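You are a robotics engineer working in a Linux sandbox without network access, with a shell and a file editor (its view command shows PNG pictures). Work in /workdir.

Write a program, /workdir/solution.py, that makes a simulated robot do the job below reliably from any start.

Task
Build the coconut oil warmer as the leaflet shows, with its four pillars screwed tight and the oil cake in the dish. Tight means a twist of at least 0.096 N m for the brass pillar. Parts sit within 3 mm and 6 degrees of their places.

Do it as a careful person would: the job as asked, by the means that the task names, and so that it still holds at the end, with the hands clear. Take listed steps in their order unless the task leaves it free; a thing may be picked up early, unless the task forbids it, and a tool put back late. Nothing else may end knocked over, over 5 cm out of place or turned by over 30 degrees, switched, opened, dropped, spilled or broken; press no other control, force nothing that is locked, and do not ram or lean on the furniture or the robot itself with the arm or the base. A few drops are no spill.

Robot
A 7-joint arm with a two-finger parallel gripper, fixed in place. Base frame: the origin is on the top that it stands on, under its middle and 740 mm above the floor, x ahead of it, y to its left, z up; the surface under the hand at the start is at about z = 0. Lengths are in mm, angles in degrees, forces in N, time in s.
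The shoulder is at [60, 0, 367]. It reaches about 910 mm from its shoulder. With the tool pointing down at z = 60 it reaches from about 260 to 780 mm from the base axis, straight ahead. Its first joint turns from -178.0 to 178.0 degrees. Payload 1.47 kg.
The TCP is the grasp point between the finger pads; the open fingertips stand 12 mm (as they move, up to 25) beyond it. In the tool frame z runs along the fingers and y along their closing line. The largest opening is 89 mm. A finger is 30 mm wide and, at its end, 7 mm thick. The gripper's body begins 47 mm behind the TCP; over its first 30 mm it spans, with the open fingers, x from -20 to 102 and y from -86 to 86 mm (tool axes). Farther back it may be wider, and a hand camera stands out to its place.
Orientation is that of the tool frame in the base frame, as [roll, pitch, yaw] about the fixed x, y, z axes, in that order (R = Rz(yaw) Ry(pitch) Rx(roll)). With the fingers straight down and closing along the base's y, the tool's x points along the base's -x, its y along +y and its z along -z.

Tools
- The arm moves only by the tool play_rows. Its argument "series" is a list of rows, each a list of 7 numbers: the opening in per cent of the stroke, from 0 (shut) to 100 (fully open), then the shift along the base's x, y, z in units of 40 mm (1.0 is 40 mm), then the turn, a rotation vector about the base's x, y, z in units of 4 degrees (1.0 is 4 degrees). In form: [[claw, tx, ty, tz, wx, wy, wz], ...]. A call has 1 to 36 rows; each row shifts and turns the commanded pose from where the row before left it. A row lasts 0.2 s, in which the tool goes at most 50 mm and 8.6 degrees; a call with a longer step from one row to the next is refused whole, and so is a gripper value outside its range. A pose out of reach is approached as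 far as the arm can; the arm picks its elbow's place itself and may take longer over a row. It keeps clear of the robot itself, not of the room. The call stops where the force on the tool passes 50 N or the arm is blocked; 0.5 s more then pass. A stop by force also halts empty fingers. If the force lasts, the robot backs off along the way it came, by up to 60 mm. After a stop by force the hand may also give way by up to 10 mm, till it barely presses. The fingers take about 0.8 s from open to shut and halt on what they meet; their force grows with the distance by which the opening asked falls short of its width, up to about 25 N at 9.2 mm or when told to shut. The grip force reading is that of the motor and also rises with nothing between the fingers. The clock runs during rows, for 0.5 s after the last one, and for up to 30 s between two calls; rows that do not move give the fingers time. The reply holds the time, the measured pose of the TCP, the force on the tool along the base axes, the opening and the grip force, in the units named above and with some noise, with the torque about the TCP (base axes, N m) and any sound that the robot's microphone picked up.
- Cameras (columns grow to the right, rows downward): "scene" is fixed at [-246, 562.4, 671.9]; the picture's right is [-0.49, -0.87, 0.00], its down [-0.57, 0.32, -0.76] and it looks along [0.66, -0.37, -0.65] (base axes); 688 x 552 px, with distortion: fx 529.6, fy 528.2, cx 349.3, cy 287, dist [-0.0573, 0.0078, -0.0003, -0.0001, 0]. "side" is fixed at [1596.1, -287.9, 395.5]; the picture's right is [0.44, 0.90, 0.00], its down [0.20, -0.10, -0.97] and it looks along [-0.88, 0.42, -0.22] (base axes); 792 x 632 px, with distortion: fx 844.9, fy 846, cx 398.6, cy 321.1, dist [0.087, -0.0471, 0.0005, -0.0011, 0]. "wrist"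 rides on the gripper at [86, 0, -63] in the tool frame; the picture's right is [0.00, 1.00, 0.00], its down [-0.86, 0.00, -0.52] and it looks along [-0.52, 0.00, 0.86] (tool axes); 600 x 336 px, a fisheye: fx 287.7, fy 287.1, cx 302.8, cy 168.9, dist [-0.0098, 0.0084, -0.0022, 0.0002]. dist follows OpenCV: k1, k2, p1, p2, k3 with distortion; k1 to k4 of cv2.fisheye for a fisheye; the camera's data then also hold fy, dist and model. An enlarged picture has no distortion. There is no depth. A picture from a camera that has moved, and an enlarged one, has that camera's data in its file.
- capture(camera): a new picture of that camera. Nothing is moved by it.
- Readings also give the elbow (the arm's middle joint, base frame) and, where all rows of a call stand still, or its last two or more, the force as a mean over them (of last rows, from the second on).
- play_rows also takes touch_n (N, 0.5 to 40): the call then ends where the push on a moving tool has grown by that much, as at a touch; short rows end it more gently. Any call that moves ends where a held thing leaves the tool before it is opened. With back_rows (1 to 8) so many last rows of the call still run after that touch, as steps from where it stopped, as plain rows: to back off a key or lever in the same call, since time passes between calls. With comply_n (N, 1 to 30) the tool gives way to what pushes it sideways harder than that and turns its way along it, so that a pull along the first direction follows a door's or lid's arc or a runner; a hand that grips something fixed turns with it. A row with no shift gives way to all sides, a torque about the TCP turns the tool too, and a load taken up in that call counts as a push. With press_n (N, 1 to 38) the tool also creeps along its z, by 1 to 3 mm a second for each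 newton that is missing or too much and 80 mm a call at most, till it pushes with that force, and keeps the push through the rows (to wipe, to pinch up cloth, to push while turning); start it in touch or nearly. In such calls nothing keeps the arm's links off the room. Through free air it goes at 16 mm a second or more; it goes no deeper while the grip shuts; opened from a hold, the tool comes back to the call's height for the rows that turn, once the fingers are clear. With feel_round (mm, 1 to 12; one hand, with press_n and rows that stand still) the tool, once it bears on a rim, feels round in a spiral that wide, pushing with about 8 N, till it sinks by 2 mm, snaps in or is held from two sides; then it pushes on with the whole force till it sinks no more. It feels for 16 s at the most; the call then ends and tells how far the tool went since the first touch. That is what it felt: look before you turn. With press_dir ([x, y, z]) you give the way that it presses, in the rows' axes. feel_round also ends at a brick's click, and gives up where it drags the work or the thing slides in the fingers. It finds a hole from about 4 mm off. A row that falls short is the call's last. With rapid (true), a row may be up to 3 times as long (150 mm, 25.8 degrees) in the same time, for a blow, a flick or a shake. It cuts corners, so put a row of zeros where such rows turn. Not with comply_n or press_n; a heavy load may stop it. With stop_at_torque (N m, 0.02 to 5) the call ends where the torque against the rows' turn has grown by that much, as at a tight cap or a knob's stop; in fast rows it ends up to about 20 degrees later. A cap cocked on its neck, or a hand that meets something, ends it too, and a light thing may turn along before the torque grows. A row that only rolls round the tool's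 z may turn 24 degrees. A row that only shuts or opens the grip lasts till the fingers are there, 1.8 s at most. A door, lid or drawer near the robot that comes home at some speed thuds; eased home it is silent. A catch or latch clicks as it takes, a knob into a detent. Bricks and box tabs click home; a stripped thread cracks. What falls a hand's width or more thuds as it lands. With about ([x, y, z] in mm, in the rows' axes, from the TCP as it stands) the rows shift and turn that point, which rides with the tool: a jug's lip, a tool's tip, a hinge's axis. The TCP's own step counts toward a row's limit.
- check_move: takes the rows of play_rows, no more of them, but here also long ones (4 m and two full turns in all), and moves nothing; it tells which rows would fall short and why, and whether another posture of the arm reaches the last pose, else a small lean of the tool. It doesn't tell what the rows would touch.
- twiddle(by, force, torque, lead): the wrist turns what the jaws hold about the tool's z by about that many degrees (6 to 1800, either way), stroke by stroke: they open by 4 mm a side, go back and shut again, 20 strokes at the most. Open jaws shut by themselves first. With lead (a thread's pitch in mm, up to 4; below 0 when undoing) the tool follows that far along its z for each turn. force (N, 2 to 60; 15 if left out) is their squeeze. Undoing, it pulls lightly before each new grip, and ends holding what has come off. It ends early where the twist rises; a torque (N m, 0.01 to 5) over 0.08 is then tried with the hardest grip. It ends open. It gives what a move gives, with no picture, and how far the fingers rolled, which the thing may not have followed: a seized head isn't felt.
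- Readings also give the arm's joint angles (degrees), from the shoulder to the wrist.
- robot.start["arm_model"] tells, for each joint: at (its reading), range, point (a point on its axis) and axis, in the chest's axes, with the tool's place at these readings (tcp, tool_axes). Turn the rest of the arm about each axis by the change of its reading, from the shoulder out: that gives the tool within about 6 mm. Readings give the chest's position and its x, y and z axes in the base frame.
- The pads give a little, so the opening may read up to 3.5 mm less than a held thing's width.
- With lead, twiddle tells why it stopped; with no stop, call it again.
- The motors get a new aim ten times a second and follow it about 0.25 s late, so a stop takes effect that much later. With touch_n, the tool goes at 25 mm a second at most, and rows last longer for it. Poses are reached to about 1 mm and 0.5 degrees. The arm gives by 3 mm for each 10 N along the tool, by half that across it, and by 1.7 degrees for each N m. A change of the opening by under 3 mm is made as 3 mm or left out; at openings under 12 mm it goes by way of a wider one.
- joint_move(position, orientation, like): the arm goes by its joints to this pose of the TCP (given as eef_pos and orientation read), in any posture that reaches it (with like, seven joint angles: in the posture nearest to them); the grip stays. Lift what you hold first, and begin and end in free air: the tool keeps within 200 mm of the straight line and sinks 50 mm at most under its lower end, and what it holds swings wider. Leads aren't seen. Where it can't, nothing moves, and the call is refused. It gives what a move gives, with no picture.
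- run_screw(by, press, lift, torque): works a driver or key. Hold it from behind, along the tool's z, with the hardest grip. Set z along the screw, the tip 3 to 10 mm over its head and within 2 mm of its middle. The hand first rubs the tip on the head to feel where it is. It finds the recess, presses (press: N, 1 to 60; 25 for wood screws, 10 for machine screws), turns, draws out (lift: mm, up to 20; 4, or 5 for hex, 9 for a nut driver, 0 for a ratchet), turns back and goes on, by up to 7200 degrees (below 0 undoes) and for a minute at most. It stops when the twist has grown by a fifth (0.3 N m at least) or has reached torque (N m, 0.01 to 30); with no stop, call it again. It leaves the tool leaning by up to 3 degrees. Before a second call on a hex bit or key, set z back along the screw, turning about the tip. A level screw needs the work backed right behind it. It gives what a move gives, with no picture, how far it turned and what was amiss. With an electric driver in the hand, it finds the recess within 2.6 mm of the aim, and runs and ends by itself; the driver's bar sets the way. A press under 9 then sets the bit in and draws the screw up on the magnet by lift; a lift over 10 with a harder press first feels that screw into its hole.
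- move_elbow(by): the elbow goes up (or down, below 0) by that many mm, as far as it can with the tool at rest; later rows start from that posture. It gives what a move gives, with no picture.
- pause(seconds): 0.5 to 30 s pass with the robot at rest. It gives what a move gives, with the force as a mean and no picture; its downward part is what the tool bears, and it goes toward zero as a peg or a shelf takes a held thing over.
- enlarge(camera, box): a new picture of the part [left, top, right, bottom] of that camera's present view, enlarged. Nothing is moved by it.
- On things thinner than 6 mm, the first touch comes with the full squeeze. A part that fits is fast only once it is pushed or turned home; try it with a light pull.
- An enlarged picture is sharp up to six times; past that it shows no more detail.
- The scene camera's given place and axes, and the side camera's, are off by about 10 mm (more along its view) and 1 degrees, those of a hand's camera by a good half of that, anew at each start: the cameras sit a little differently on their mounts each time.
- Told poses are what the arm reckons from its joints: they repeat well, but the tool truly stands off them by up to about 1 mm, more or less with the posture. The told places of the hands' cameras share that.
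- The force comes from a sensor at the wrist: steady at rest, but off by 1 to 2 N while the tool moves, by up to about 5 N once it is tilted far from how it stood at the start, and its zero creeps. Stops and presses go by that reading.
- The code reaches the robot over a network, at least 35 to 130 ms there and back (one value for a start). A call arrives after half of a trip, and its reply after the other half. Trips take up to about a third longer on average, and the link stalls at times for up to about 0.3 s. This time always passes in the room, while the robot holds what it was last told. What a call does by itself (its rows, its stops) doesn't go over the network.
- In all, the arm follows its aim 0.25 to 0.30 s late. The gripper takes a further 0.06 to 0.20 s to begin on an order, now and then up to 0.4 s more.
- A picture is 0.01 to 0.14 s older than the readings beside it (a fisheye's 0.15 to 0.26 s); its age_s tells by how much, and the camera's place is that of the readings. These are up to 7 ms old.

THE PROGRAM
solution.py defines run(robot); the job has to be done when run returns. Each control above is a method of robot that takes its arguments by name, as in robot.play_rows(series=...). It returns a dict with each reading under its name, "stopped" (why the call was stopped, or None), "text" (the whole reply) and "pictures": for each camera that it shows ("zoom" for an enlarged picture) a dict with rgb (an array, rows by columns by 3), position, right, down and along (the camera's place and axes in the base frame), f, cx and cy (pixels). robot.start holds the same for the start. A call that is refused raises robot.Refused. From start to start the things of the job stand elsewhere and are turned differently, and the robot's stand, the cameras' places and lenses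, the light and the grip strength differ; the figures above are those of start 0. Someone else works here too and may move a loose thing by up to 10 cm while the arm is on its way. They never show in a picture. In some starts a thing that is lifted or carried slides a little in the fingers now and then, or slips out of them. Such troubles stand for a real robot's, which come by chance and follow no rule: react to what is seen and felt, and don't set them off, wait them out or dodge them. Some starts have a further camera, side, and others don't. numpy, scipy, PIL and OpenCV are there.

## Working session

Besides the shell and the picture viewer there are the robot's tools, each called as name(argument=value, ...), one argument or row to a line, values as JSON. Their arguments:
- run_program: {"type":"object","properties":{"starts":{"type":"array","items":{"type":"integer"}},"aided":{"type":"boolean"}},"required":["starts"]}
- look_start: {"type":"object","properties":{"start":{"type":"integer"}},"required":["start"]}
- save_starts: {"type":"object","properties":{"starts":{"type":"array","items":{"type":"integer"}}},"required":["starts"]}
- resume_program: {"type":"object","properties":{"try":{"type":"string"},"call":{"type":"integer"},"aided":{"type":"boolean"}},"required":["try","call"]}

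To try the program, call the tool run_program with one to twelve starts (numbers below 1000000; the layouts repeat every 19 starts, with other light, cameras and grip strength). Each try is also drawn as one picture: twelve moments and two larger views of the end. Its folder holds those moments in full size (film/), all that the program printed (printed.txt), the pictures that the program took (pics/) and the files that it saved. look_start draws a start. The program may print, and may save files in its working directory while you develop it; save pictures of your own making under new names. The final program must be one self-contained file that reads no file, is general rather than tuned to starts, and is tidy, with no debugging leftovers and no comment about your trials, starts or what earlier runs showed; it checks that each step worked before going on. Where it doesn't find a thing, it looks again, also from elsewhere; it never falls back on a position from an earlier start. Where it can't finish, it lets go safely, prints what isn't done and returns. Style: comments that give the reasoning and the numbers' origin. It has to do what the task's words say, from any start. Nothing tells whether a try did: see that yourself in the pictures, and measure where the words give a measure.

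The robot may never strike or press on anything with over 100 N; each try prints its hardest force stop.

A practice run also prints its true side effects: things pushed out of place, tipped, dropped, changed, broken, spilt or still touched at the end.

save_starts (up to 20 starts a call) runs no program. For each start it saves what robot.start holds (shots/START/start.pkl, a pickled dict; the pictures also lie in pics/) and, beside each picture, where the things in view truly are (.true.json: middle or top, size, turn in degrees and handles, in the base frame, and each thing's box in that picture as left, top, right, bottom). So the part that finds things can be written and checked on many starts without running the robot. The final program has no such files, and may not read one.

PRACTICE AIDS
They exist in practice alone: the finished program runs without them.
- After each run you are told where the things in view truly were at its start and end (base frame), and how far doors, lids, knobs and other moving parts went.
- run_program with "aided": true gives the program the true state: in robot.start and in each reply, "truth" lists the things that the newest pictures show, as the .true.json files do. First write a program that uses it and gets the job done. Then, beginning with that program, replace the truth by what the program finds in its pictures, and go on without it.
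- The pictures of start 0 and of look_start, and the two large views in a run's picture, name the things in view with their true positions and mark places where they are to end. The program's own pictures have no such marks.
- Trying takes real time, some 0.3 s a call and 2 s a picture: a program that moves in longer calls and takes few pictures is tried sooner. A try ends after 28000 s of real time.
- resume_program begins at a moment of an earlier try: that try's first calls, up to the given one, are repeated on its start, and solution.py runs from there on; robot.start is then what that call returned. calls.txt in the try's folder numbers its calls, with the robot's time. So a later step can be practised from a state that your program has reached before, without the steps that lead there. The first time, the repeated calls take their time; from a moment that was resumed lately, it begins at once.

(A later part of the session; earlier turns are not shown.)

```bash
cd /workdir/dev; cat p3.py
```

```text
# ------------------------------------------------------------------------------ the arm

SHOULDER = np.array([60.0, 0.0, 367.0])
UPPER_ARM, FOREARM = 297.7, 351.2       # from the arm model: shoulder to elbow to wrist
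FOREARM_CRANK = 12.7                    # and the angle of the forearm's roll axis to that line


def tool_turn(yaw, tilt=0.0):
    """Fingers down and camera toward `yaw`; a tilt leans the fingers that way too."""
    return turn(z=yaw) @ turn(y=-tilt) @ turn(x=180)


def polar(pose):
    """A tool pose as radius, azimuth and height, yaw from that azimuth, and two tilts."""
    azimuth = heading(pose[:3, 3] - SHOULDER)
    roll, pitch, yaw = Rotation.from_matrix((pose @ turn(x=180))[:3, :3]).as_euler("xyz", True)
    radius = np.linalg.norm(pose[:2, 3] - SHOULDER[:2])
    return np.array([radius, azimuth, pose[2, 3], wrap(yaw - azimuth), -pitch, roll])


def from_polar(radius, azimuth, height, yaw=0.0, tilt=0.0, roll=0.0):
    place = SHOULDER * [1, 1, 0] + radius * toward(azimuth) + [0, 0, height]
    return shift(*place) @ tool_turn(azimuth + yaw, tilt) @ turn(x=roll)


def posture(pose):
    """Elbow, wrist and the wrist's bend, in and sideways, with the elbow up; None if out of reach.

    The wrist lies 247 mm behind the TCP and 76 mm in toward the shoulder. It can be 135
    to 649 mm from the shoulder and bend in by 97 degrees, and the last joint turns 175
    degrees either way. A wall may be close behind the stand, so the elbow must stay over that.
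    """
    _, azimuth, _, yaw, _, _ = polar(pose)
    along, outward = pose[:3, 2], toward(azimuth)
    aside = outward - (outward @ along) * along
    wrist = pose[:3, 3] - 247 * along - 76 * aside / np.linalg.norm(aside)
    span = np.linalg.norm(wrist - SHOULDER)
    off_base = 140 - 115 * ramp(wrist[2], 450, 570)
    if not 155 < span < 643 or (wrist - SHOULDER) @ outward < off_base or abs(yaw) > 162:
        return None
    line = (wrist - SHOULDER) / span
    outward, across = toward(heading(line)), toward(heading(line) + 90)
    up = UP - line[2] * line
    run = (UPPER_ARM ** 2 - FOREARM ** 2 + span ** 2) / (2 * span)
    elbow = SHOULDER + run * line + np.sqrt(UPPER_ARM ** 2 - run ** 2) * up / np.linalg.norm(up)
    pitches = [heading([-link[2], link @ outward]) for link in (wrist - elbow, along)]
    bend = pitches[0] - FOREARM_CRANK - pitches[1]
    if bend > 95 or (elbow - SHOULDER) @ outward < -105:
        return None
    # The forearm rolls to lean the tool sideways, and the last joint has to make up for that.
    # With the wrist nearly straight or bent out, it would roll over and fling the elbow aside.
    side = np.degrees(np.arcsin(along @ across))
    if abs(side) > 3:
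        roll = heading([abs(bend), side * np.sign(bend)])
        if abs(roll) > (70 if bend > 0 and np.hypot(bend, side) > 18 else 33) or abs(yaw + 1.3 * roll) > 163:
            return None
    return elbow, wrist, bend, side


def blend(start, end, share):
    pose = turn(*share * turn_between(start, end)) @ start
    pose[:3, 3] = start[:3, 3] + share * (end[:3, 3] - start[:3, 3])
    return pose


def stride(start, end):
    """How far the hand's outer parts go between two polar poses: sideways, and in all."""
    change = end - start
    arc = np.radians(change[..., 1]) * (start[..., 0] + end[..., 0]) / 2
    sideways = np.hypot(change[..., 0], arc) + 1.7 * np.linalg.norm(change[..., 3:], axis=-1)
    return sideways, np.hypot(sideways, change[..., 2])


class Arm:
    """Moves the arm through poses and takes its pictures."""

    def __init__(self, robot):
        self.robot, self.hand = robot, Thing("hand")
        self.lens = robot.start["pictures"]["wrist"]
        # The TCP's readings stand off the camera's told places by a fixed mm or so.
        self.offset = (told_pose(self.lens) @ inverse(CAMERA))[:3, 3] - robot.start["eef_pos"]
        self._read(robot.start)
        self.aim, self.claw, self.mount = self.pose, 100.0, np.eye(4)

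    @property
    def pose(self):
        return self.hand.pose

    @property
    def opening(self):
        return self.reading["width"]

    def _read(self, reading):
        self.reading, pose = reading, shift(*self.offset + reading["eef_pos"])
        pose[:3, :3] = Rotation.from_euler("xyz", reading["orientation"], degrees=True).as_matrix()
        self.hand.put(pose)
        return reading

    def act(self, control, **arguments):
        """Runs a control that leaves the tool where it sees fit."""
        reply = self._read(getattr(self.robot, control)(**arguments))
        self.aim = self.pose
        return reply

    def _rows(self, poses):
        return [[self.claw, *((b[:3, 3] - a[:3, 3]) / 40).tolist(), *(turn_between(a, b) / 4).tolist()]
                for a, b in zip(poses, poses[1:])]

    def reaches(self, path):
        """The arm's own word on a path, which is thinned to the rows that one call takes."""
        series = self._rows([self.aim] + path[::-(len(path) // 36 + 1)][::-1])
        return "every row is in reach" in self.robot.check_move(series=series)["text"]

    def follow(self, path, step=40.0, **guard):
        """Goes along a path, `step` mm a row and gently at its ends. Returns why it stopped, if so."""
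        path = [self.aim] + path
        lengths = np.cumsum([0] + [1e-6 + max(np.linalg.norm(b[:3, 3] - a[:3, 3]) / step,
                                              np.linalg.norm(turn_between(a, b)) / 8)
                                   for a, b in zip(path, path[1:])])
        paces = np.ones(int(lengths[-1]) + 1)
        if step > 10:
            paces = np.r_[0.3, 0.7, paces[1:], 0.6, 0.3, 0.1] if lengths[-1] > 0.2 else paces
        marks = np.interp(np.cumsum(paces) / paces.sum() * lengths[-1], lengths, range(len(path)))
        legs = np.minimum(marks.astype(int), len(path) - 2)
        rows = self._rows([self.aim] + [blend(path[i], path[i + 1], mark - i)
                                        for i, mark in zip(legs, marks)])
        for first in range(0, len(rows), 36):
            stopped = self.act("play_rows", series=rows[first:first + 36], **guard)["stopped"]
            if stopped:
                return stopped
        # The joints stick by some tenths of a mm, so only half of what is left is a lasting error.
        if apart(self.pose, path[-1]) < 2:
            self.aim = blend(path[-1], self.pose, 0.5)
        return None

    def go(self, path, step=40.0, **guard):
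        """Like `follow`, but it has to arrive. After a press the arm's own aim is some mm off."""
        for way in (path, path[-1:], path[-1:]):
            stopped = self.follow(way, step, **guard)
            if stopped:
                raise Trouble(f"a move was stopped: {stopped}")
            if apart(self.pose, path[-1]) < 2.5:
                return
        raise Trouble("the arm fell short of a pose")

    def raise_elbow(self):
        """The elbow drifts sideways from move to move, which may be toward the wall."""
        sideways = toward(polar(self.pose)[1] + 90)
        if abs((self.reading["elbow"] - SHOULDER) @ sideways) > 50:
            self.act("move_elbow", by=100)

    def cruise(self, path, step):
        """Goes along a path through free air, in short pieces where the elbow is apt to drift."""
        def steady(pose):
            links = posture(pose)
            return links and abs(links[2]) > 20 and abs(links[3]) < 6

        # It drifts when the tool is swung, turned or tilted, as the joints share that among them.
        change = np.abs(polar(path[-1]) - polar(self.aim))
        pieces = max(change[1] / 40, 0 if all(map(steady, path)) else change[3:].sum() / 25)
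        for piece in np.array_split(path, min(int(pieces) + 1, len(path))):
            self.go(list(piece), step)
            self.raise_elbow()

    def settle(self, pose, points):
        """Goes to a pose nearby till these points of the tool frame are within 0.35 mm, seen from above."""
        for _ in range(4):
            self.go([pose])
            if np.abs(carry(self.pose, points) - carry(pose, points))[:, :2].max() < 0.35:
                break

    def grip(self, opening):
        """Opens the fingers so wide, or shuts them with all their force if told 0."""
        claw = float(np.clip(100 * opening / OPEN, 0, 100))
        if claw != self.claw:
            self.claw = claw
            self._read(self.robot.play_rows(series=[[claw, 0, 0, 0, 0, 0, 0]]))

    def rest(self):
        """Waits till a picture, which is up to 0.26 s old, shows the arm standing still."""
        self._read(self.robot.pause(seconds=0.5))

    def _view(self, picture):
        self.hand.put(told_pose(picture) @ inverse(CAMERA))
        balls = hand_balls(self.opening)
        balls[:, :3] = carry(self.pose, balls[:, :3])
        return View(picture, self.mount, balls)

    def wide_view(self):
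        return self._view(self.robot.capture(camera="wrist")["pictures"]["wrist"])

    def close_up(self, thing, margin):
        """An enlarged picture of a thing's place and so many mm round it; None if out of view."""
        ring = [(thing.radius + margin) * toward(angle) + [0, 0, z]
                for angle in range(0, 360, 30) for z in (-margin / 2, thing.height + margin / 2)]
        return self.enlarge(carry(thing.pose, np.array(ring)))

    def enlarge(self, points):
        pixels = project(self.lens, self.pose @ CAMERA @ self.mount, points)
        # Beyond 45 degrees from its axis an enlarged picture would be stretched out of use.
        low, high = np.clip([pixels.min(0), pixels.max(0)], [70, 0], [530, 336])
        if (high - low).min() < 15:
            return None
        reply = self.robot.enlarge(camera="wrist", box=[*low.tolist(), *high.tolist()])
        return self._view(reply["pictures"]["zoom"])
```

```bash
cd /workdir/dev; cat p4.py
```

```text
# ------------------------------------------------------------------------------ keeping clear

ROOM = 22.0             # kept round the hand on its way, for what the shapes leave out
OVER_LOOSE = 175.0      # a TCP this high clears the racked brush (133 mm) with the fingertips


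class World:
    """What stands where, and how much room it leaves."""

    def __init__(self, hand):
        self.hand = hand
        self.loose = [Thing(kind) for kind in LOOKS]
        fixtures = [Thing("leaflet"), Thing("rest"), Thing("stand", np.eye(4))]
        self.things = self.loose + fixtures
        self.things += [Thing(kind, shift(x, y, RACK_FLOOR), self["rack"]) for kind, x, y in RACK_PLACES]
        self.table = []         # places where things have lain, so where the table surely is

    def __getitem__(self, kind):
        return next(thing for thing in self.things if thing.kind == kind)

    @property
    def held(self):
        return next((thing for thing in self.things if thing.on is self.hand), None)

    def known(self, but=None):
        """The things whose poses are known, without `but` and what rides on it."""
        return [thing for thing in self.things if thing.pose is not None and not thing.rides(but)]

    def fit(self, views, thing, reach, pivot=None):
        riders = [other for other in self.things if other is not thing and other.rides(thing)]
        return match(views, thing, riders, self.known(but=thing), reach, pivot)

    def gap(self, part, move=0):
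        """A part's least distance from the other things, were it moved so; below 0 if it is sunk in one."""
        return clearance(self.known(but=part), carry(part.pose, part.skin()) + move).min()

    def credit(self, views, wides, part):
        """How well some pictures bear out a fallen part's pose; 0 if it can't be lying so."""
        pose, others = part.pose, self.known(but=part)
        skin = carry(pose, part.skin())
        rests = abs(min(self.gap(part), skin[:, 2].min())) < 4
        body = part.middle() + 0.7 * (skin - part.middle())
        colours = np.concatenate([wide.share(colour_of(part), body[None])[0][~wide.hidden(body, others)]
                                  for wide in wides])
        seen, whole = ([len(view.outline([part], screens)[0]) for view in views] for screens in (others, []))
        # A scrap of an outline fits anywhere, so a third of it must be in sight.
        if (not (rests or any(alike(pose, known, 10, 20) for known in part.likely))
                or 3 * sum(seen) <= sum(whole) or colours.sum() <= -0.3 * len(colours)):
            return 0
        # Pictures from different postures disagree by a mm or so.
        supports = []
        for view in views:
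            supports.append(self.fit([view], part, [1, 1, 0, 0, 0, 0], shift(*part.middle())))
            part.put(pose)
        # A freer fit matches more easily, and upside down is the least likely.
        return np.average(supports, weights=seen) - 0.05 * (not level(pose)) - 0.04 * (lean(pose) > 135)

    def fit_fallen(self, views, wides, part, guess):
        """Fits a part first at a guessed height and lean, then freely. Returns credit and pose."""
        part.put(guess)
        self.fit(views, part, *part.freedom(10))
        first = self.credit(views, wides, part), part.pose
        self.fit(views, part, [5, 5, 5, 9, 9, 3 * (not part.round)], part.pose @ shift(z=part.height / 2))
        return max(first, (self.credit(views, wides, part), part.pose), key=lambda find: find[0])

    def room(self, poses, balls, but=()):
        """At each tool pose, the balls' least gap from things and wall, and from the table."""
        centres = np.array([carry(pose, balls[:, :3]) for pose in poses])
        things = [thing for thing in self.known(but=self.hand) if thing not in but]
        gaps, leaflet = clearance(things, centres, 100.0), self["leaflet"].pose
        if leaflet is not None:
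            # The leaflet has its back to the wall, which is 290 mm or more behind its foot.
            behind = (centres - leaflet[:3, 3]) @ toward(heading(leaflet[:, 0]) + 90)
            gaps = np.minimum(gaps, 280 - behind)
        return (gaps - balls[:, 3]).min(1), (centres[..., 2] - balls[:, 3]).min(1)

    def arm_fits(self, poses):
        """Whether the poses are in reach, with the forearm, of 55 mm radius, clear of things."""
        postures = [posture(pose) for pose in poses]
        if not all(postures):
            return False
        elbows, wrists, _, _ = zip(*postures)
        return clearance(self.known(but=self.hand), np.linspace(elbows, wrists, 8), 66.0).min() > 65

    def routes(self, start, goal, balls, cramped):
        """Clear ways between two tool poses, each as a list of legs, the best first.

        The legs join points over either end and in the middle of the arm's reach, where the
        tool can turn and tilt freely. A load is carried low, in case it slips. The empty
        hand rather goes over the tallest loose thing, in case that has been moved.
        A `cramped` way, as from under the stand's platform, may wind and makes do with less room.
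        """
        a, b = polar(start), polar(goal)
        nodes = [end + [0, 0, rise, 0, 0, 0] for rise in range(0, 220, 24) for end in (a, b)]
        for share, radius, height in itertools.product((0, 0.5, 1), (330, 440, 560), range(150, 420, 50)):
            node = a + share * (b - a)
            nodes.append(np.r_[radius, node[1], height, node[3:]])
        # A tilted tool may have to be righted, or brought into the arm's plane, before it turns.
        for end, rise, kept in itertools.product((a, b), (48, 120, 192), ((1, 0, 0), (0, 1, 0), (0, 0, 0))):
            if np.hypot(*end[4:]) > 15:
                nodes += [np.r_[radius, end[1], end[2] + rise, end[3:] * kept] for radius in (end[0], 480)]
        if cramped:
            scatter = np.random.default_rng(0).uniform([-50, -16, 0, 0, -12, 0], [90, 16, 140, 0, 12, 0], (70, 6))
            nodes += [*a + scatter, *b + scatter]

        def gaps(poses):
            return np.minimum(*self.room(poses, balls))

        # Near its ends a way may be as tight as they are, and has to open out from there.
        leaving, arriving = np.minimum(gaps([start, goal]) - 1, 6)
        if arriving < -3:
            return

        def clear(steps):
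            poses = [from_polar(*step) for step in steps]
            needed = np.minimum(leaving + stride(a, steps)[0] / 2, arriving + stride(b, steps)[0] / 2)
            inner = [pose for pose in poses if not alike(pose, start, 30, 15)]
            return ((not inner or self.arm_fits(inner))
                    and (gaps(poses) >= np.minimum(needed, ROOM / 3 if cramped else ROOM)).all())

        nodes = np.array(nodes[:2] + [node for node in nodes[2:] if clear(node[None])])
        sideways, lengths = stride(nodes[:, None], nodes)
        heights = (nodes[:, None, 2] + nodes[:, 2]) / 2
        toll = heights / 150 if self.held else 2 * ramp(OVER_LOOSE - heights, 0, 50)
        costs, legs = lengths + toll * sideways + 30, {}
        while True:
            totals, onward = dijkstra(costs, indices=1, return_predecessors=True)
            if np.isinf(totals[0]):
                return
            hops, here = [], 0
            while here != 1:
                hops.append((here, onward[here]))
                here = onward[here]
            for i, j in hops:
                if (i, j) not in legs:
                    steps = np.linspace(nodes[i], nodes[j], int(lengths[i, j] / 12) + 2)
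                    legs[i, j] = [from_polar(*step) for step in steps[1:]] if clear(steps) else None
            blocked = [hop for hop in hops if legs[hop] is None]
            if not blocked:
                yield [legs[hop] for hop in hops]
            for i, j in blocked or [max(hops, key=lambda hop: lengths[hop])]:
                costs[i, j] = costs[j, i] = np.inf

    def free_spots(self):
        """Bare places between those where things have lain, roomy and in easy reach."""
        spots = np.array([a + share * (b - a) for a, b in itertools.combinations(self.table, 2)
                          for share in np.linspace(0, 1, 9)])
        gaps = np.min([clearance(self.known(but=self.hand), spots + [0, 0, z], 110.0)
                       for z in (8, 80)], 0)
        radii = np.linalg.norm((spots - SHOULDER)[:, :2], axis=1)
        # The tool leans outward more easily far from the shoulder, and inward near it.
        for radius in (520, 420, 520, 420):
            spot = spots[(gaps - np.maximum(np.abs(radii - radius) - 30, 0) / 2).argmax()]
            yield spot
            gaps[np.linalg.norm(spots - spot, axis=1) < 70] = -np.inf


# ------------------------------------------------------------------------------ looking about

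SURE = 0.65             # right fits bear out 0.75 or more of their edges, wrong ones under 0.6


class Scout:
    """Takes the arm from place to place, and keeps the world's poses true to its pictures."""

    def __init__(self, robot, arm, world):
        self.arm, self.world, self.slate = arm, world, world["slate"]
        self.calibrated = False
        # The scene camera is aimed at the middle of the work, well clear of the walls.
        scene = robot.start["pictures"]["scene"]
        place, along = np.array(scene["position"]), np.array(scene["along"])
        self.middle = heading(place - along * place[2] / along[2] - SHOULDER)

    def try_travel(self, goal, opening=OPEN):
        """Goes to a pose and comes to rest there. False, and no move, if there is no clear way."""
        arm, load = self.arm, self.world.held
        balls = np.vstack([hand_balls(arm.opening), load.balls(load.local, 1) if load else hand_balls(opening)])
        routes = [self.world.routes(arm.aim, goal, balls, cramped) for cramped in (False, True)]
        for legs in itertools.chain(*(itertools.islice(ways, 10) for ways in routes)):
            if arm.reaches(sum(legs, [])):
                if load is None:
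                    arm.claw = 100 * opening / OPEN
                for leg in legs:
                    arm.cruise(leg, 32.0 if load else 45.0)
                arm.rest()
                return True
        return False

    def travel(self, goal, opening=OPEN):
        if not self.try_travel(goal, opening):
            raise Trouble("there is no clear way for the arm")

    @staticmethod
    def lookout(radius, azimuth, yaw=0.0):
        """A pose from which the camera looks down on a place from about 0.5 m."""
        return from_polar(np.interp(radius, [150, 700], [375, 590]), azimuth, 400, yaw,
                          tilt=np.interp(radius, [150, 560], [8, 31]) * (yaw == 0))

    def lookouts(self, near=None):
        """Those with room for the hand: over a place and to either side of it, or else all round."""
        if near is None:
            poses = [self.lookout(radius, self.middle + aside)
                     for aside in (0, 25, -25, 55, -55, 85, -85) for radius in (230, 640)]
        else:
            radius, azimuth = polar(shift(*near))[:2]
            poses = [self.lookout(radius, azimuth + 14 * side, 70 * side) for side in (0, 1, -1)]
        return list(itertools.compress(poses, self.world.room(poses, hand_balls(OPEN))[0] > 2 * ROOM))

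    def stand_back(self, place):
        """Goes where the camera overlooks a place. False if there is no way."""
        return any(self.try_travel(lookout) for lookout in self.lookouts(place))

    def sight(self, thing, margin=12.0, sway=0.0):
        """Corrects the pose of a thing that may be `margin` off, or lean by `sway` about its foot.

        Returns how well a close-up bears it out; 0, and no change, if it isn't there.
        """
        reach, pivot = ([margin, margin, 0, sway, sway, 0], None) if sway else thing.freedom(margin)
        # Grey on grey and brass on wood show fewer edges. So does, from this side,
        # what was missed before and then turned out to be in its place after all.
        needed = SURE - 0.1 * (thing is self.slate or thing.rides(self.world["rack"]))
        if thing.last_seen is not None and np.linalg.norm(thing.last_seen - thing.middle()) < 2:
            needed -= 0.15
        view, before = self.arm.close_up(thing, margin + 4 + sway), thing.local
        support = self.world.fit([view], thing, reach, pivot) if view else 0
        if support > needed:
            return support
        thing.local = before
        return 0

    def identify(self, pose, kind):
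        """Takes a close-up of a patch and gives its place to the thing that fits it best."""
        world, (colour, _, _, period) = self.world, LOOKS[kind]
        pose = shift(z=REST_TOP * (kind == "plate")) @ pose
        view, trials = self.arm.close_up(Thing(kind, pose), 20), []
        if view is None:
            return
        rivals = [world[kind]] if period else [thing for thing in world.loose if thing.round
                                               and thing.on is None and colour_of(thing) == colour]
        for rival, spin in itertools.product(rivals, (0, 180) if period == 180 else (0,)):
            before, rival.local = rival.local, pose @ turn(z=spin)
            support = world.fit([view], rival, [16, 16, 0, 0, 0, 7 * bool(period)])
            if not self.calibrated:
                support = world.fit([view], rival, [3, 3, 14, 2, 2, 1])
            trials.append((support, rival, rival.pose))
            rival.local = before
        support, winner, pose = max(trials, key=lambda trial: trial[0])
        if support > SURE and winner.pose is None:
            winner.put(pose)
            world.table.append(pose[:3, 3] * [1, 1, 0])
            if kind == "plate":
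                world["rest"].put(shift(z=-REST_TOP) @ pose)

    def spot(self, view, thing):
        """Looks in a wide picture, and closer where it seems so, for a thing upright on the table."""
        def by_edges():
            """Glare can spoil a colour, but what was moved is within 10 cm of where it stood."""
            if thing.pose is None and thing.round and thing.last_seen is not None:
                model = Thing(thing.kind, shift(*thing.last_seen[:2]))
                around = self.arm.close_up(model, 110)
                if around and match([around], model, [], [], [105, 105, 0, 0, 0, 0]) > SURE:
                    yield model.pose

        for pose in itertools.chain(candidates(view, thing.kind), by_edges()):
            covered = view.hidden(pose[None, :3, 3] + [0, 0, 10], self.world.known())[0]
            if thing.pose is None and not covered:
                self.identify(pose, thing.kind)

    def examine(self, part, place):
        """Looks from three sides for a fallen part near a place. Returns pairs of credit and pose."""
        world, views, wides = self.world, [], []
        span = 50 + np.hypot(part.radius, part.height / 2)
        for lookout in self.lookouts(place):
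            view = self.try_travel(lookout) and self.arm.enlarge(
                place + list(itertools.product((-span, span), (-span, span), (0, 130))))
            if view:
                if not views:       # in falling it may have pushed the light things there aside
                    self.review(place, span + 20, GRIPS)
                views.append(view)
                wides.append(self.arm.wide_view())
        if len(views) < 2:
            return []
        poses = [pose for pose in part.likely if np.linalg.norm((pose[:3, 3] - place)[:2]) < span]
        poses += resting_poses(views, wides, part, world.known(), place, 44)
        finds = [world.fit_fallen(views, wides, part, pose) for pose in poses]
        # Its outline is much the same either way round.
        part.put(max(finds, key=lambda find: find[0])[1])
        finds.append(world.fit_fallen(views, wides, part, part.end_for_end()))
        part.put(None)
        return finds

    def spot_fallen(self, wide, part, tried):
        """Looks for a part where its colour shows, and round the place where it was last."""
        others = [thing for thing in self.world.known() if thing is not self.slate]
        last, finds = part.last_seen * [1, 1, 0], [(SURE - 0.05, None)]
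        places = stray_patches(wide, part, self.slate, others)
        places.sort(key=lambda place: np.linalg.norm(place - last))
        places.insert(int(any(np.linalg.norm(place - last) < 40 for place in places)), last)
        # On a thing of its own colour it makes no patch.
        for place in places[:4] + [last + 62 * toward(angle) for angle in (0, 180, 90, 270)]:
            if all(np.linalg.norm(place - other) > 25 for other in tried):
                tried.append(place)
                finds += self.examine(part, place)
            if any(credit > SURE + 0.03 for credit, _ in finds):
                break
        part.put(max(finds, key=lambda find: find[0])[1])
        if part.pose is not None:
            part.last_seen = part.middle()
            if part.kind in REVERSIBLE and lean(part.pose) > 90:
                part.put(part.end_for_end())

    def search(self, things):
        """Finds those of the things that are missing."""
        def missing():
            return [thing for thing in things if thing.local is None]

        if not missing():
            return
        tried, last = {thing: [] for thing in things}, missing()[0].last_seen
        for lookout in ([] if last is None else self.lookouts(last)) + self.lookouts():
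            if not self.try_travel(lookout):
                continue
            view = self.arm.wide_view()
            for thing in missing():
                if thing.kind in LOOKS and not thing.fallen:
                    self.spot(view, thing)
            for thing in missing():
                if thing.kind in GRIPS and thing.last_seen is not None and self.slate.local is not None:
                    self.spot_fallen(view, thing, tried[thing])
            if not missing():
                return
        raise Trouble(f"the {missing()[0].kind} is nowhere to be seen")

    def review(self, place, reach, kinds):
        """Checks the loose things of these kinds round a place."""
        for thing in self.world.loose:
            if (thing.kind in kinds and thing.on is None and thing.pose is not None
                    and apart(thing.pose, shift(*place)) < reach and not self.sight(thing)):
                thing.likely.append(thing.pose)     # it may only be hidden
                thing.lose()

    def unfold(self):
        """Rises over the leaflet, goes to the middle and takes a plain elbow-up posture there."""
        arm = self.arm
        high, last_joint = polar(arm.pose), arm.reading["joint angles"][6]
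        high[2:4] = 400, wrap(high[3] + last_joint) - last_joint
        arm.follow([from_polar(*high)])
        arm.follow([from_polar(*step) for step in np.linspace(high, [400, self.middle, 400, 0, 0, 0], 20)])
        goal = from_polar(400, self.middle, 400)
        arm.act("joint_move", position=(goal[:3, 3] - arm.offset).tolist(),
                orientation=Rotation.from_matrix(goal[:3, :3]).as_euler("xyz", True).tolist(),
                like=[self.middle, -15, 0, 120, 0, 75, 0])

    def calibrate(self):
        """Measures the camera's mount, which is off by up to 12 mm and a degree, on the slate.

        Turning the hand on the spot shows where the camera is about the tool's axis;
        two views from aside show how it is turned.
        """
        arm, slate = self.arm, self.slate
        slate.put(None)
        self.search([slate])
        radius, azimuth = polar(slate.pose)[:2]
        aside, views = np.degrees(80 / radius), []
        for swing, height, yaw in ((aside, 300, 0), (-aside, 300, 0),
                                   (0, 170, 0), (0, 170, -115), (0, 170, 115)):
            self.travel(from_polar(radius, azimuth + swing, height, yaw))
            views.append(arm.close_up(slate, 10))
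        for _ in range(2):
            flat = shift(*slate.pose[:2, 3]) @ turn(z=heading(slate.pose[:, 0]))
            sightings = []
            for view in views:
                slate.put(flat)
                self.world.fit([view], slate, [24, 24, 0, 0, 0, 4])
                if self.world.fit([view], slate, [3, 3, 14, 2, 2, 1]) > SURE:
                    sightings.append((view, slate.pose))
            if len(sightings) < 3:
                break
            mount, miss = measure_mount(sightings, slate)
            for view in views:
                view.mount = mount
        if len(sightings) < len(views) or miss > 0.5:
            raise Trouble("the camera's mount can't be measured")
        arm.mount, self.calibrated = mount, True

    def survey(self):
        """Finds the loose things and the leaflet, which tells where the wall is."""
        views, leaflet = [], self.world["leaflet"]
        for lookout in self.lookouts()[:6]:
            self.travel(lookout)
            views.append(self.arm.wide_view())
            for thing in self.world.loose:
                if thing.pose is None:
                    self.spot(views[-1], thing)
            if len(views) > 1:
                leaflet.put(find_leaflet(views[-2:], self.world.known(but=leaflet)))
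            if leaflet.pose is not None:
                return
        raise Trouble("the leaflet is nowhere to be seen")
```

```bash
cd /workdir/dev; sed -n 1,300p p5.py
```

```text
# ------------------------------------------------------------------------------ the job

# How each part is gripped: its width there, and the fingertips' height over its underside.
# Low parts are held high, so that the fingers stay over the rims that they go into. The
# plate is wider than the hand opens, so one finger goes into its middle hole.
GRIPS = {"pillar": (18, 44), "cup": (43.4, 6.5), "tealight": (36.6, 7), "chimney": (58, 34),
         "plate": (41.6, -3), "dish": (58, 22), "cake": (39.2, 10), "lid": (16, 16.5),
         "dipper": (20, 88), "brush": (16, 96)}
PLATE_GRIP_OFFSET = 38.2        # from the plate's middle to midway between those fingers
HOVER = 80.0            # from so far back along the fingers a part is in mid-picture
STEEPEST = 52.0         # a tool tilted further has its body or camera on the table
LIFT = 45.0             # takes a part out of the 17 mm deep rack, even if it slides on the way
TIGHT = 0.16            # N m: well over the 0.096 asked, to allow for the sensor's error
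MISHAPS = 7             # so many troubles in one step mean that it can't be done


class Seat:
    """A part's pose on its host, or on the table if there is none.

    The part sinks by `depth` into its fit. Where the fingers can't follow, it may be let go
    up to `fall` higher. It counts as there within `play`, and the task's 6 degrees.
    """

    def __init__(self, host, local, depth=0, fall=0, play=3):
        self.host, self.local, self.depth, self.fall, self.play = host, local, depth, fall, play

    @property
    def pose(self):
        return self.local if self.host is None else self.host.pose @ self.local

    def holds(self, part):
        return apart(part.pose, self.pose) < self.play and lean(part.pose) < 6


def grasp_pose(part, yaw, tilt, bite=0.0):
    """The tool pose that grips a part; the tilt is about the closing line, so the pads lie flat."""
    width, tips = GRIPS[part.kind]
    pose = part.pose @ shift(z=tips) @ tool_turn(yaw, tilt)
    # A tilted finger has a low corner. Gripping near it keeps it off the table.
    if part.kind == "plate":
        return pose @ shift(7 * pose[2, 0], PLATE_GRIP_OFFSET, bite - fingertip(width))
    return pose @ shift(np.clip(30 * pose[2, 0], -10, 10), 0, bite - fingertip(width))


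def least_lean(part, grasp):
    """How far a part gripped so, in its own frame, still leans when the tool is as flat as can be."""
    camera_low = grasp[2, 0] < 0 and GRIPS[part.kind][1] < 30
    return 180 - lean(grasp) - (31 if camera_low else STEEPEST - 5)


def awkwardness(pose):
    """A cost for tilting the tool, above all sideways, and for turning the last joint far."""
    if 180 - lean(pose) > STEEPEST:
        return np.inf
    _, _, _, yaw, tilt, roll = polar(pose)
    return abs(tilt) * (1 + abs(np.sin(np.radians(yaw)))) + tilt ** 2 / 60 + 2 * abs(roll) + abs(yaw) / 40


class Job:
    def __init__(self, robot):
        self.robot, self.arm = robot, Arm(robot)
        self.world = World(self.arm.hand)
        self.scout = Scout(robot, self.arm, self.world)
        self.slate = self.world["slate"]
        self.balks = []         # tool poses at which something went wrong

    def cheapest(self, trials, weigh):
        """Of (cost, choice), the cheapest that has room and that the arm says it can reach.

        `weigh` turns a choice into its further cost, its tool poses and its outcome, or None.
        What went wrong once may do so again, so another turn of the tool is then preferred.
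        """
        queue = sorted((cost, n, choice, None) for n, (cost, choice) in enumerate(trials) if cost < np.inf)
        while queue:
            cost, n, choice, poses = heapq.heappop(queue)
            if poses is None:
                weighed = weigh(*choice)
                if weighed:
                    further, poses, outcome = weighed
                    further += 60 * sum(any(alike(pose, balk, 10, 25) for pose in poses) for balk in self.balks)
                    heapq.heappush(queue, (cost + further, n, outcome, poses))
                continue
            way = np.linspace(polar(self.arm.aim), polar(poses[0]), 6)
            if self.arm.reaches([from_polar(450, *step[1:]) for step in way] + poses):
                return choice
        return None

    # ---- taking a part

    def way_out(self, part, grasp, balls):
        """The shift that frees a gripped part: straight out, or from under an overhang aslant."""
        ways = [part.pose[:3, 2]]
        if part.on is None and self.world.gap(part) > -4:
            ways = [UP] + [0.9 * toward(angle) + 0.45 * UP for angle in range(0, 360, 30)]
            # The part needs less room than the hand, since it may start in touch with something.
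            balls = np.vstack([balls, part.balls(inverse(grasp) @ part.pose, -4)])
        most, best = 0, None
        for way in ways:
            poses = [shift(*share * LIFT * way) @ grasp for share in np.linspace(0.2, 1, 6)]
            gaps = self.world.room(poses, balls, but=[part, self.world["rest"]])[0]
            if gaps.min() > 2.5 and gaps[-1] > most and self.world.arm_fits(poses[-1:]):
                most, best = gaps[-1], shift(*LIFT * way)
                if most > 15 or (way is UP and most > gaps[0] - 1):
                    break
        return best

    def choose_grasp(self, part):
        """The tool's pose in the part's frame, its opening and its way out; None if there is no room.

        Tool and grip are as upright as reach and room allow. A part on its side is thus
        taken aslant, so that the tool can stand it up by tilting as far the other way.
        """
        width, world = GRIPS[part.kind][0], self.world
        # Grips to try, the best first: how far up the part, and how much deeper along the fingers.
        ups = (0, 12, 24, -24) if part.kind == "pillar" else (0,)
        bites = (8, 5.5, 3, 0) if lean(part.pose) > 20 else (0, -2.5, -5)

        def weigh(yaw, tilt, up):
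            for bite, gap in itertools.product(bites, (8, 4)):
                grasp = shift(*up * part.pose[:3, 2]) @ grasp_pose(part, yaw, tilt, bite)
                poses = [grasp @ shift(z=-back) for back in (HOVER, 45, 25, 10, 0)]
                if not world.arm_fits(poses[::4]):
                    return None
                balls = hand_balls(width + 2 * gap)
                gaps, floor = (np.min(room) for room in world.room(poses, balls, but=[part, world["rest"]]))
                own = clearance([part], carry(grasp, balls[:, :3])) - balls[:, 3]
                if gaps > 2.5 and floor > 1.5 and own.min() > -1:
                    out = self.way_out(part, grasp, balls)
                    if out is not None:
                        # Half of the rest's strips aren't there, so at a pinch they are risked.
                        gaps = world.room(poses, balls, but=[part])[0].min()
                        cost = 2 * max(0, 12 - gaps) + 300 * (gaps < 2.5) + 8 - gap + 20 * bites.index(bite)
                        return cost, poses + [out @ grasp], (inverse(part.pose) @ grasp, width + 2 * gap, out)
            return None

        yaws = np.arange(0.0, 360, 10 if part.round else 90)
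        if part.round and lean(part.pose) < 1:      # one of them is to lie in the arm's plane
            yaws += polar(part.pose)[1] - heading(part.pose[:, 0])
        trials = []
        for yaw, tilt in itertools.product(yaws, range(-140, 141, 5)):
            left = least_lean(part, tool_turn(yaw, tilt))
            cost = awkwardness(grasp_pose(part, yaw, tilt)) + tilt ** 2 / 60
            cost += 40 * (left > 0) + 200 * (left > part.safe_lean)     # for each further grip that it takes
            trials += [(cost + 2 * abs(up), (yaw, tilt, up)) for up in ups]
        return self.cheapest(trials, weigh)

    def approach(self, part, grasp, opening):
        """Hovers before a tool pose in a part's frame, and looks. False if the part lies otherwise."""
        scout, rack, expected = self.scout, self.world["rack"], part.pose @ grasp
        scout.travel(expected @ shift(z=-HOVER), opening)
        if part.on is not rack:
            seen = scout.sight(part)
        elif scout.sight(rack):
            seen = scout.sight(part, 0.8, sway=13)      # as far as the rack's holes let it lean
        else:
            rack.lose()
            return False
        if not seen:
            part.likely.append(part.pose)
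            part.lose()
        return seen and alike(part.pose @ grasp, expected, 7, 15)

    def reach_for(self, grasp):
        """Goes the last stretch along the fingers, ready to stop at a touch."""
        arm = self.arm
        arm.go([grasp @ shift(z=-HOVER)])
        if not arm.follow([grasp], 5.0, touch_n=6):
            arm.settle(grasp, np.zeros((1, 3)))
        elif apart(arm.pose, grasp) < 4:
            arm.go([arm.pose @ shift(z=-1)])
        else:
            raise Trouble("the fingers met something on their way down")

    def drag(self, touch, move, force):
        """Sets the shut fingertips on a part's top, which they meet at `touch`, and moves them along."""
        arm = self.arm
        arm.go([shift(z=HOVER) @ touch])
        arm.go([shift(z=20) @ touch], 15.0)
        if not arm.follow([shift(z=4) @ touch], 3.0, touch_n=4):
            arm.settle(shift(z=4) @ touch, np.zeros((1, 3)))
            arm.follow([shift(z=-3) @ touch], 0.6, touch_n=2)
        if abs(arm.pose[2, 3] - touch[2, 3]) > 2:
            raise Trouble("the fingertips didn't come down on the part")
        # They press with 1 N or so by now, and the arm gives by 0.3 mm for each further newton.
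        pressed = shift(z=-0.3 * (force - 1)) @ arm.pose
        arm.go([pressed, shift(*move) @ pressed], 1.0)
        self.withdraw()

    def drag_clear(self, part):
        """Rolls or slides a part on its side, which the fingers can't get round, toward the open."""
        world, axis, skin = self.world, part.pose[:3, 2], carry(part.pose, part.skin())

        def weigh(angle, lead, along, yaw):
            # Rolling, it goes half as far as the fingertips, and has to stay under their 30 mm.
            way, rolls = toward(heading(axis) + angle), angle % 180 > 0
            gain = (lead + 12 if rolls else 40) * way
            place = part.middle() + along * axis - lead * way + (part.solids[0].radius + fingertip(0)) * UP
            touch, move = shift(*place) @ tool_turn(heading(way) + yaw), gain * (1 + rolls)
            poses = [shift(*offset) @ touch for offset in (HOVER * UP, 30 * UP, 0 * UP, move)]
            if (world.arm_fits(poses) and min(world.gap(part, gain / 2), world.gap(part, gain)) > -1.5
                    and world.room(poses, hand_balls(0), but=[part])[0].min() > 1.5):
                crowding = 60 - clearance(world.known(but=part), skin + gain).mean()
                return 5 * crowding + awkwardness(touch), poses, (inverse(part.pose) @ touch, move, gain)
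            return None

        trials = itertools.product(range(0, 360, 90), (4, 0, -4, -8), (0, 20, -20), (0, 180))
        choice = lying(part.pose) and self.cheapest([(abs(trial[2]) / 4, trial) for trial in trials], weigh)
        if not choice:
            part.lose()         # so that it is looked at anew
            raise Trouble(f"the hand has no way to the {part.kind}")
        touch, move, gain = choice
        if self.approach(part, touch, 0):
            self.drag(part.pose @ touch, move, 6)
            part.put(shift(*gain) @ part.pose)
            if not self.scout.sight(part):
                part.lose()

    def pick(self, part):
        """Takes a part, unless it turns out not to be where it was thought."""
        arm, (width, tips) = self.arm, GRIPS[part.kind]
        choice = self.choose_grasp(part)
        if choice is None:
            # A pillar that has fallen among the others comes free once these are taken.
            for twin in self.world.things:
                racked = twin.kind == part.kind and twin is not part and twin.on is self.world["rack"]
                if racked and apart(twin.pose, part.pose) < 180 and self.choose_grasp(twin):
                    return part.trade(twin)
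            return self.drag_clear(part)
        grasp, opening, out = choice
        if not self.approach(part, grasp, opening):
            return
        self.reach_for(part.pose @ grasp)
        arm.grip(0)
        arm.rest()
        if not self.feels(part) or arm.opening > width + 5:
            raise Trouble(f"the fingers closed to {arm.opening} mm on the {part.kind}")
        part.likely = [part.pose]
        # The fingers have centred the part between them.
        centre = 0 if part.round else PLATE_GRIP_OFFSET + (width - arm.opening) / 2
        local = inverse(arm.pose) @ part.pose
        part.on, part.local = arm.hand, shift(y=-centre - carry(local, np.array([0, 0, tips]))[1]) @ local
        arm.go([out @ arm.aim], 6.0)
        arm.rest()
        self.check_hold(part)

    def feels(self, part):
        """Whether the shut fingers are still held apart by the part; the pads give by 3.5 mm."""
        return self.arm.opening > GRIPS[part.kind][0] - 6

    def check_hold(self, part):
        """Sees how a part lies in the fingers, where it may have slid or swung."""
        if not self.feels(part):
            raise Trouble(f"the {part.kind} has slipped out")
        view, before = self.arm.close_up(part, 10), part.local
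        pivot = self.arm.pose @ shift(z=fingertip(self.arm.opening) - 8)
        trials = [(SURE - 0.05, before)]
        # Seen end-on, a part fits a false tilt about as well, so a freer fit has to be clearly better.
        for doubt, slide, swing in ((0, 1, 1), (0.04, 4, 4), (0.08, 12, 20)):
            part.local = before
            reach = [slide, 1, slide, min(swing / 2, 1.5), swing, 2 * (not part.round)]
            trials.append((self.world.fit([view], part, reach, pivot) - doubt, part.local))
            if doubt and trials[-1][0] > 0.76:
                break
        part.local = max(trials, key=lambda trial: trial[0])[1]

    # ---- seating a part

    def hand_at(self, part, seat, spin, fall):
        return shift(z=fall) @ seat.pose @ turn(z=spin) @ inverse(part.local)

    def choose_seating(self, part, seat):
        """The part's turn about its axis and its fall, with which the hand has room at a seat."""
        world, shut, opened = self.world, hand_balls(self.arm.opening), hand_balls(self.arm.opening + 9)

        def weigh(spin):
            for fall in range(seat.fall + 1):
                goal = self.hand_at(part, seat, spin, fall)
                poses = [shift(z=up) @ goal for up in (HOVER, 45, 25, 10, 0)]
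                poses += [goal @ shift(z=-back) for back in (25, HOVER)]
                if not world.arm_fits(poses[::2]):
                    return None
                gaps, floor = world.room(poses, np.vstack([shut, opened]))
                if min(gaps.min(), floor.min()) > 0.7:
                    return 3 * fall + 2 * max(0, 12 - gaps[:4].min()), poses, (spin, fall)
            return None

        spins = range(0, 360, 10 if part.round else 90)
        return self.cheapest([(awkwardness(self.hand_at(part, seat, spin, 0)), [spin]) for spin in spins], weigh)

    def lower(self, part, seat, spin, fall):
        """Lowers a part into its seat by touch. False if it meets something higher, or nothing."""
        arm = self.arm
        goal = self.hand_at(part, seat, spin, fall)
        feet = [(0, 0, 0)] if part.round else [(*corner, 0) for corner in CORNERS]
        above = max(seat.depth - fall, 0) + 3
        arm.go([shift(z=arm.pose[2, 3] - goal[2, 3]) @ goal])
        arm.go([shift(z=above + 12) @ goal], 15.0)
        if arm.follow([shift(z=above) @ goal], 3.0, touch_n=5):
```

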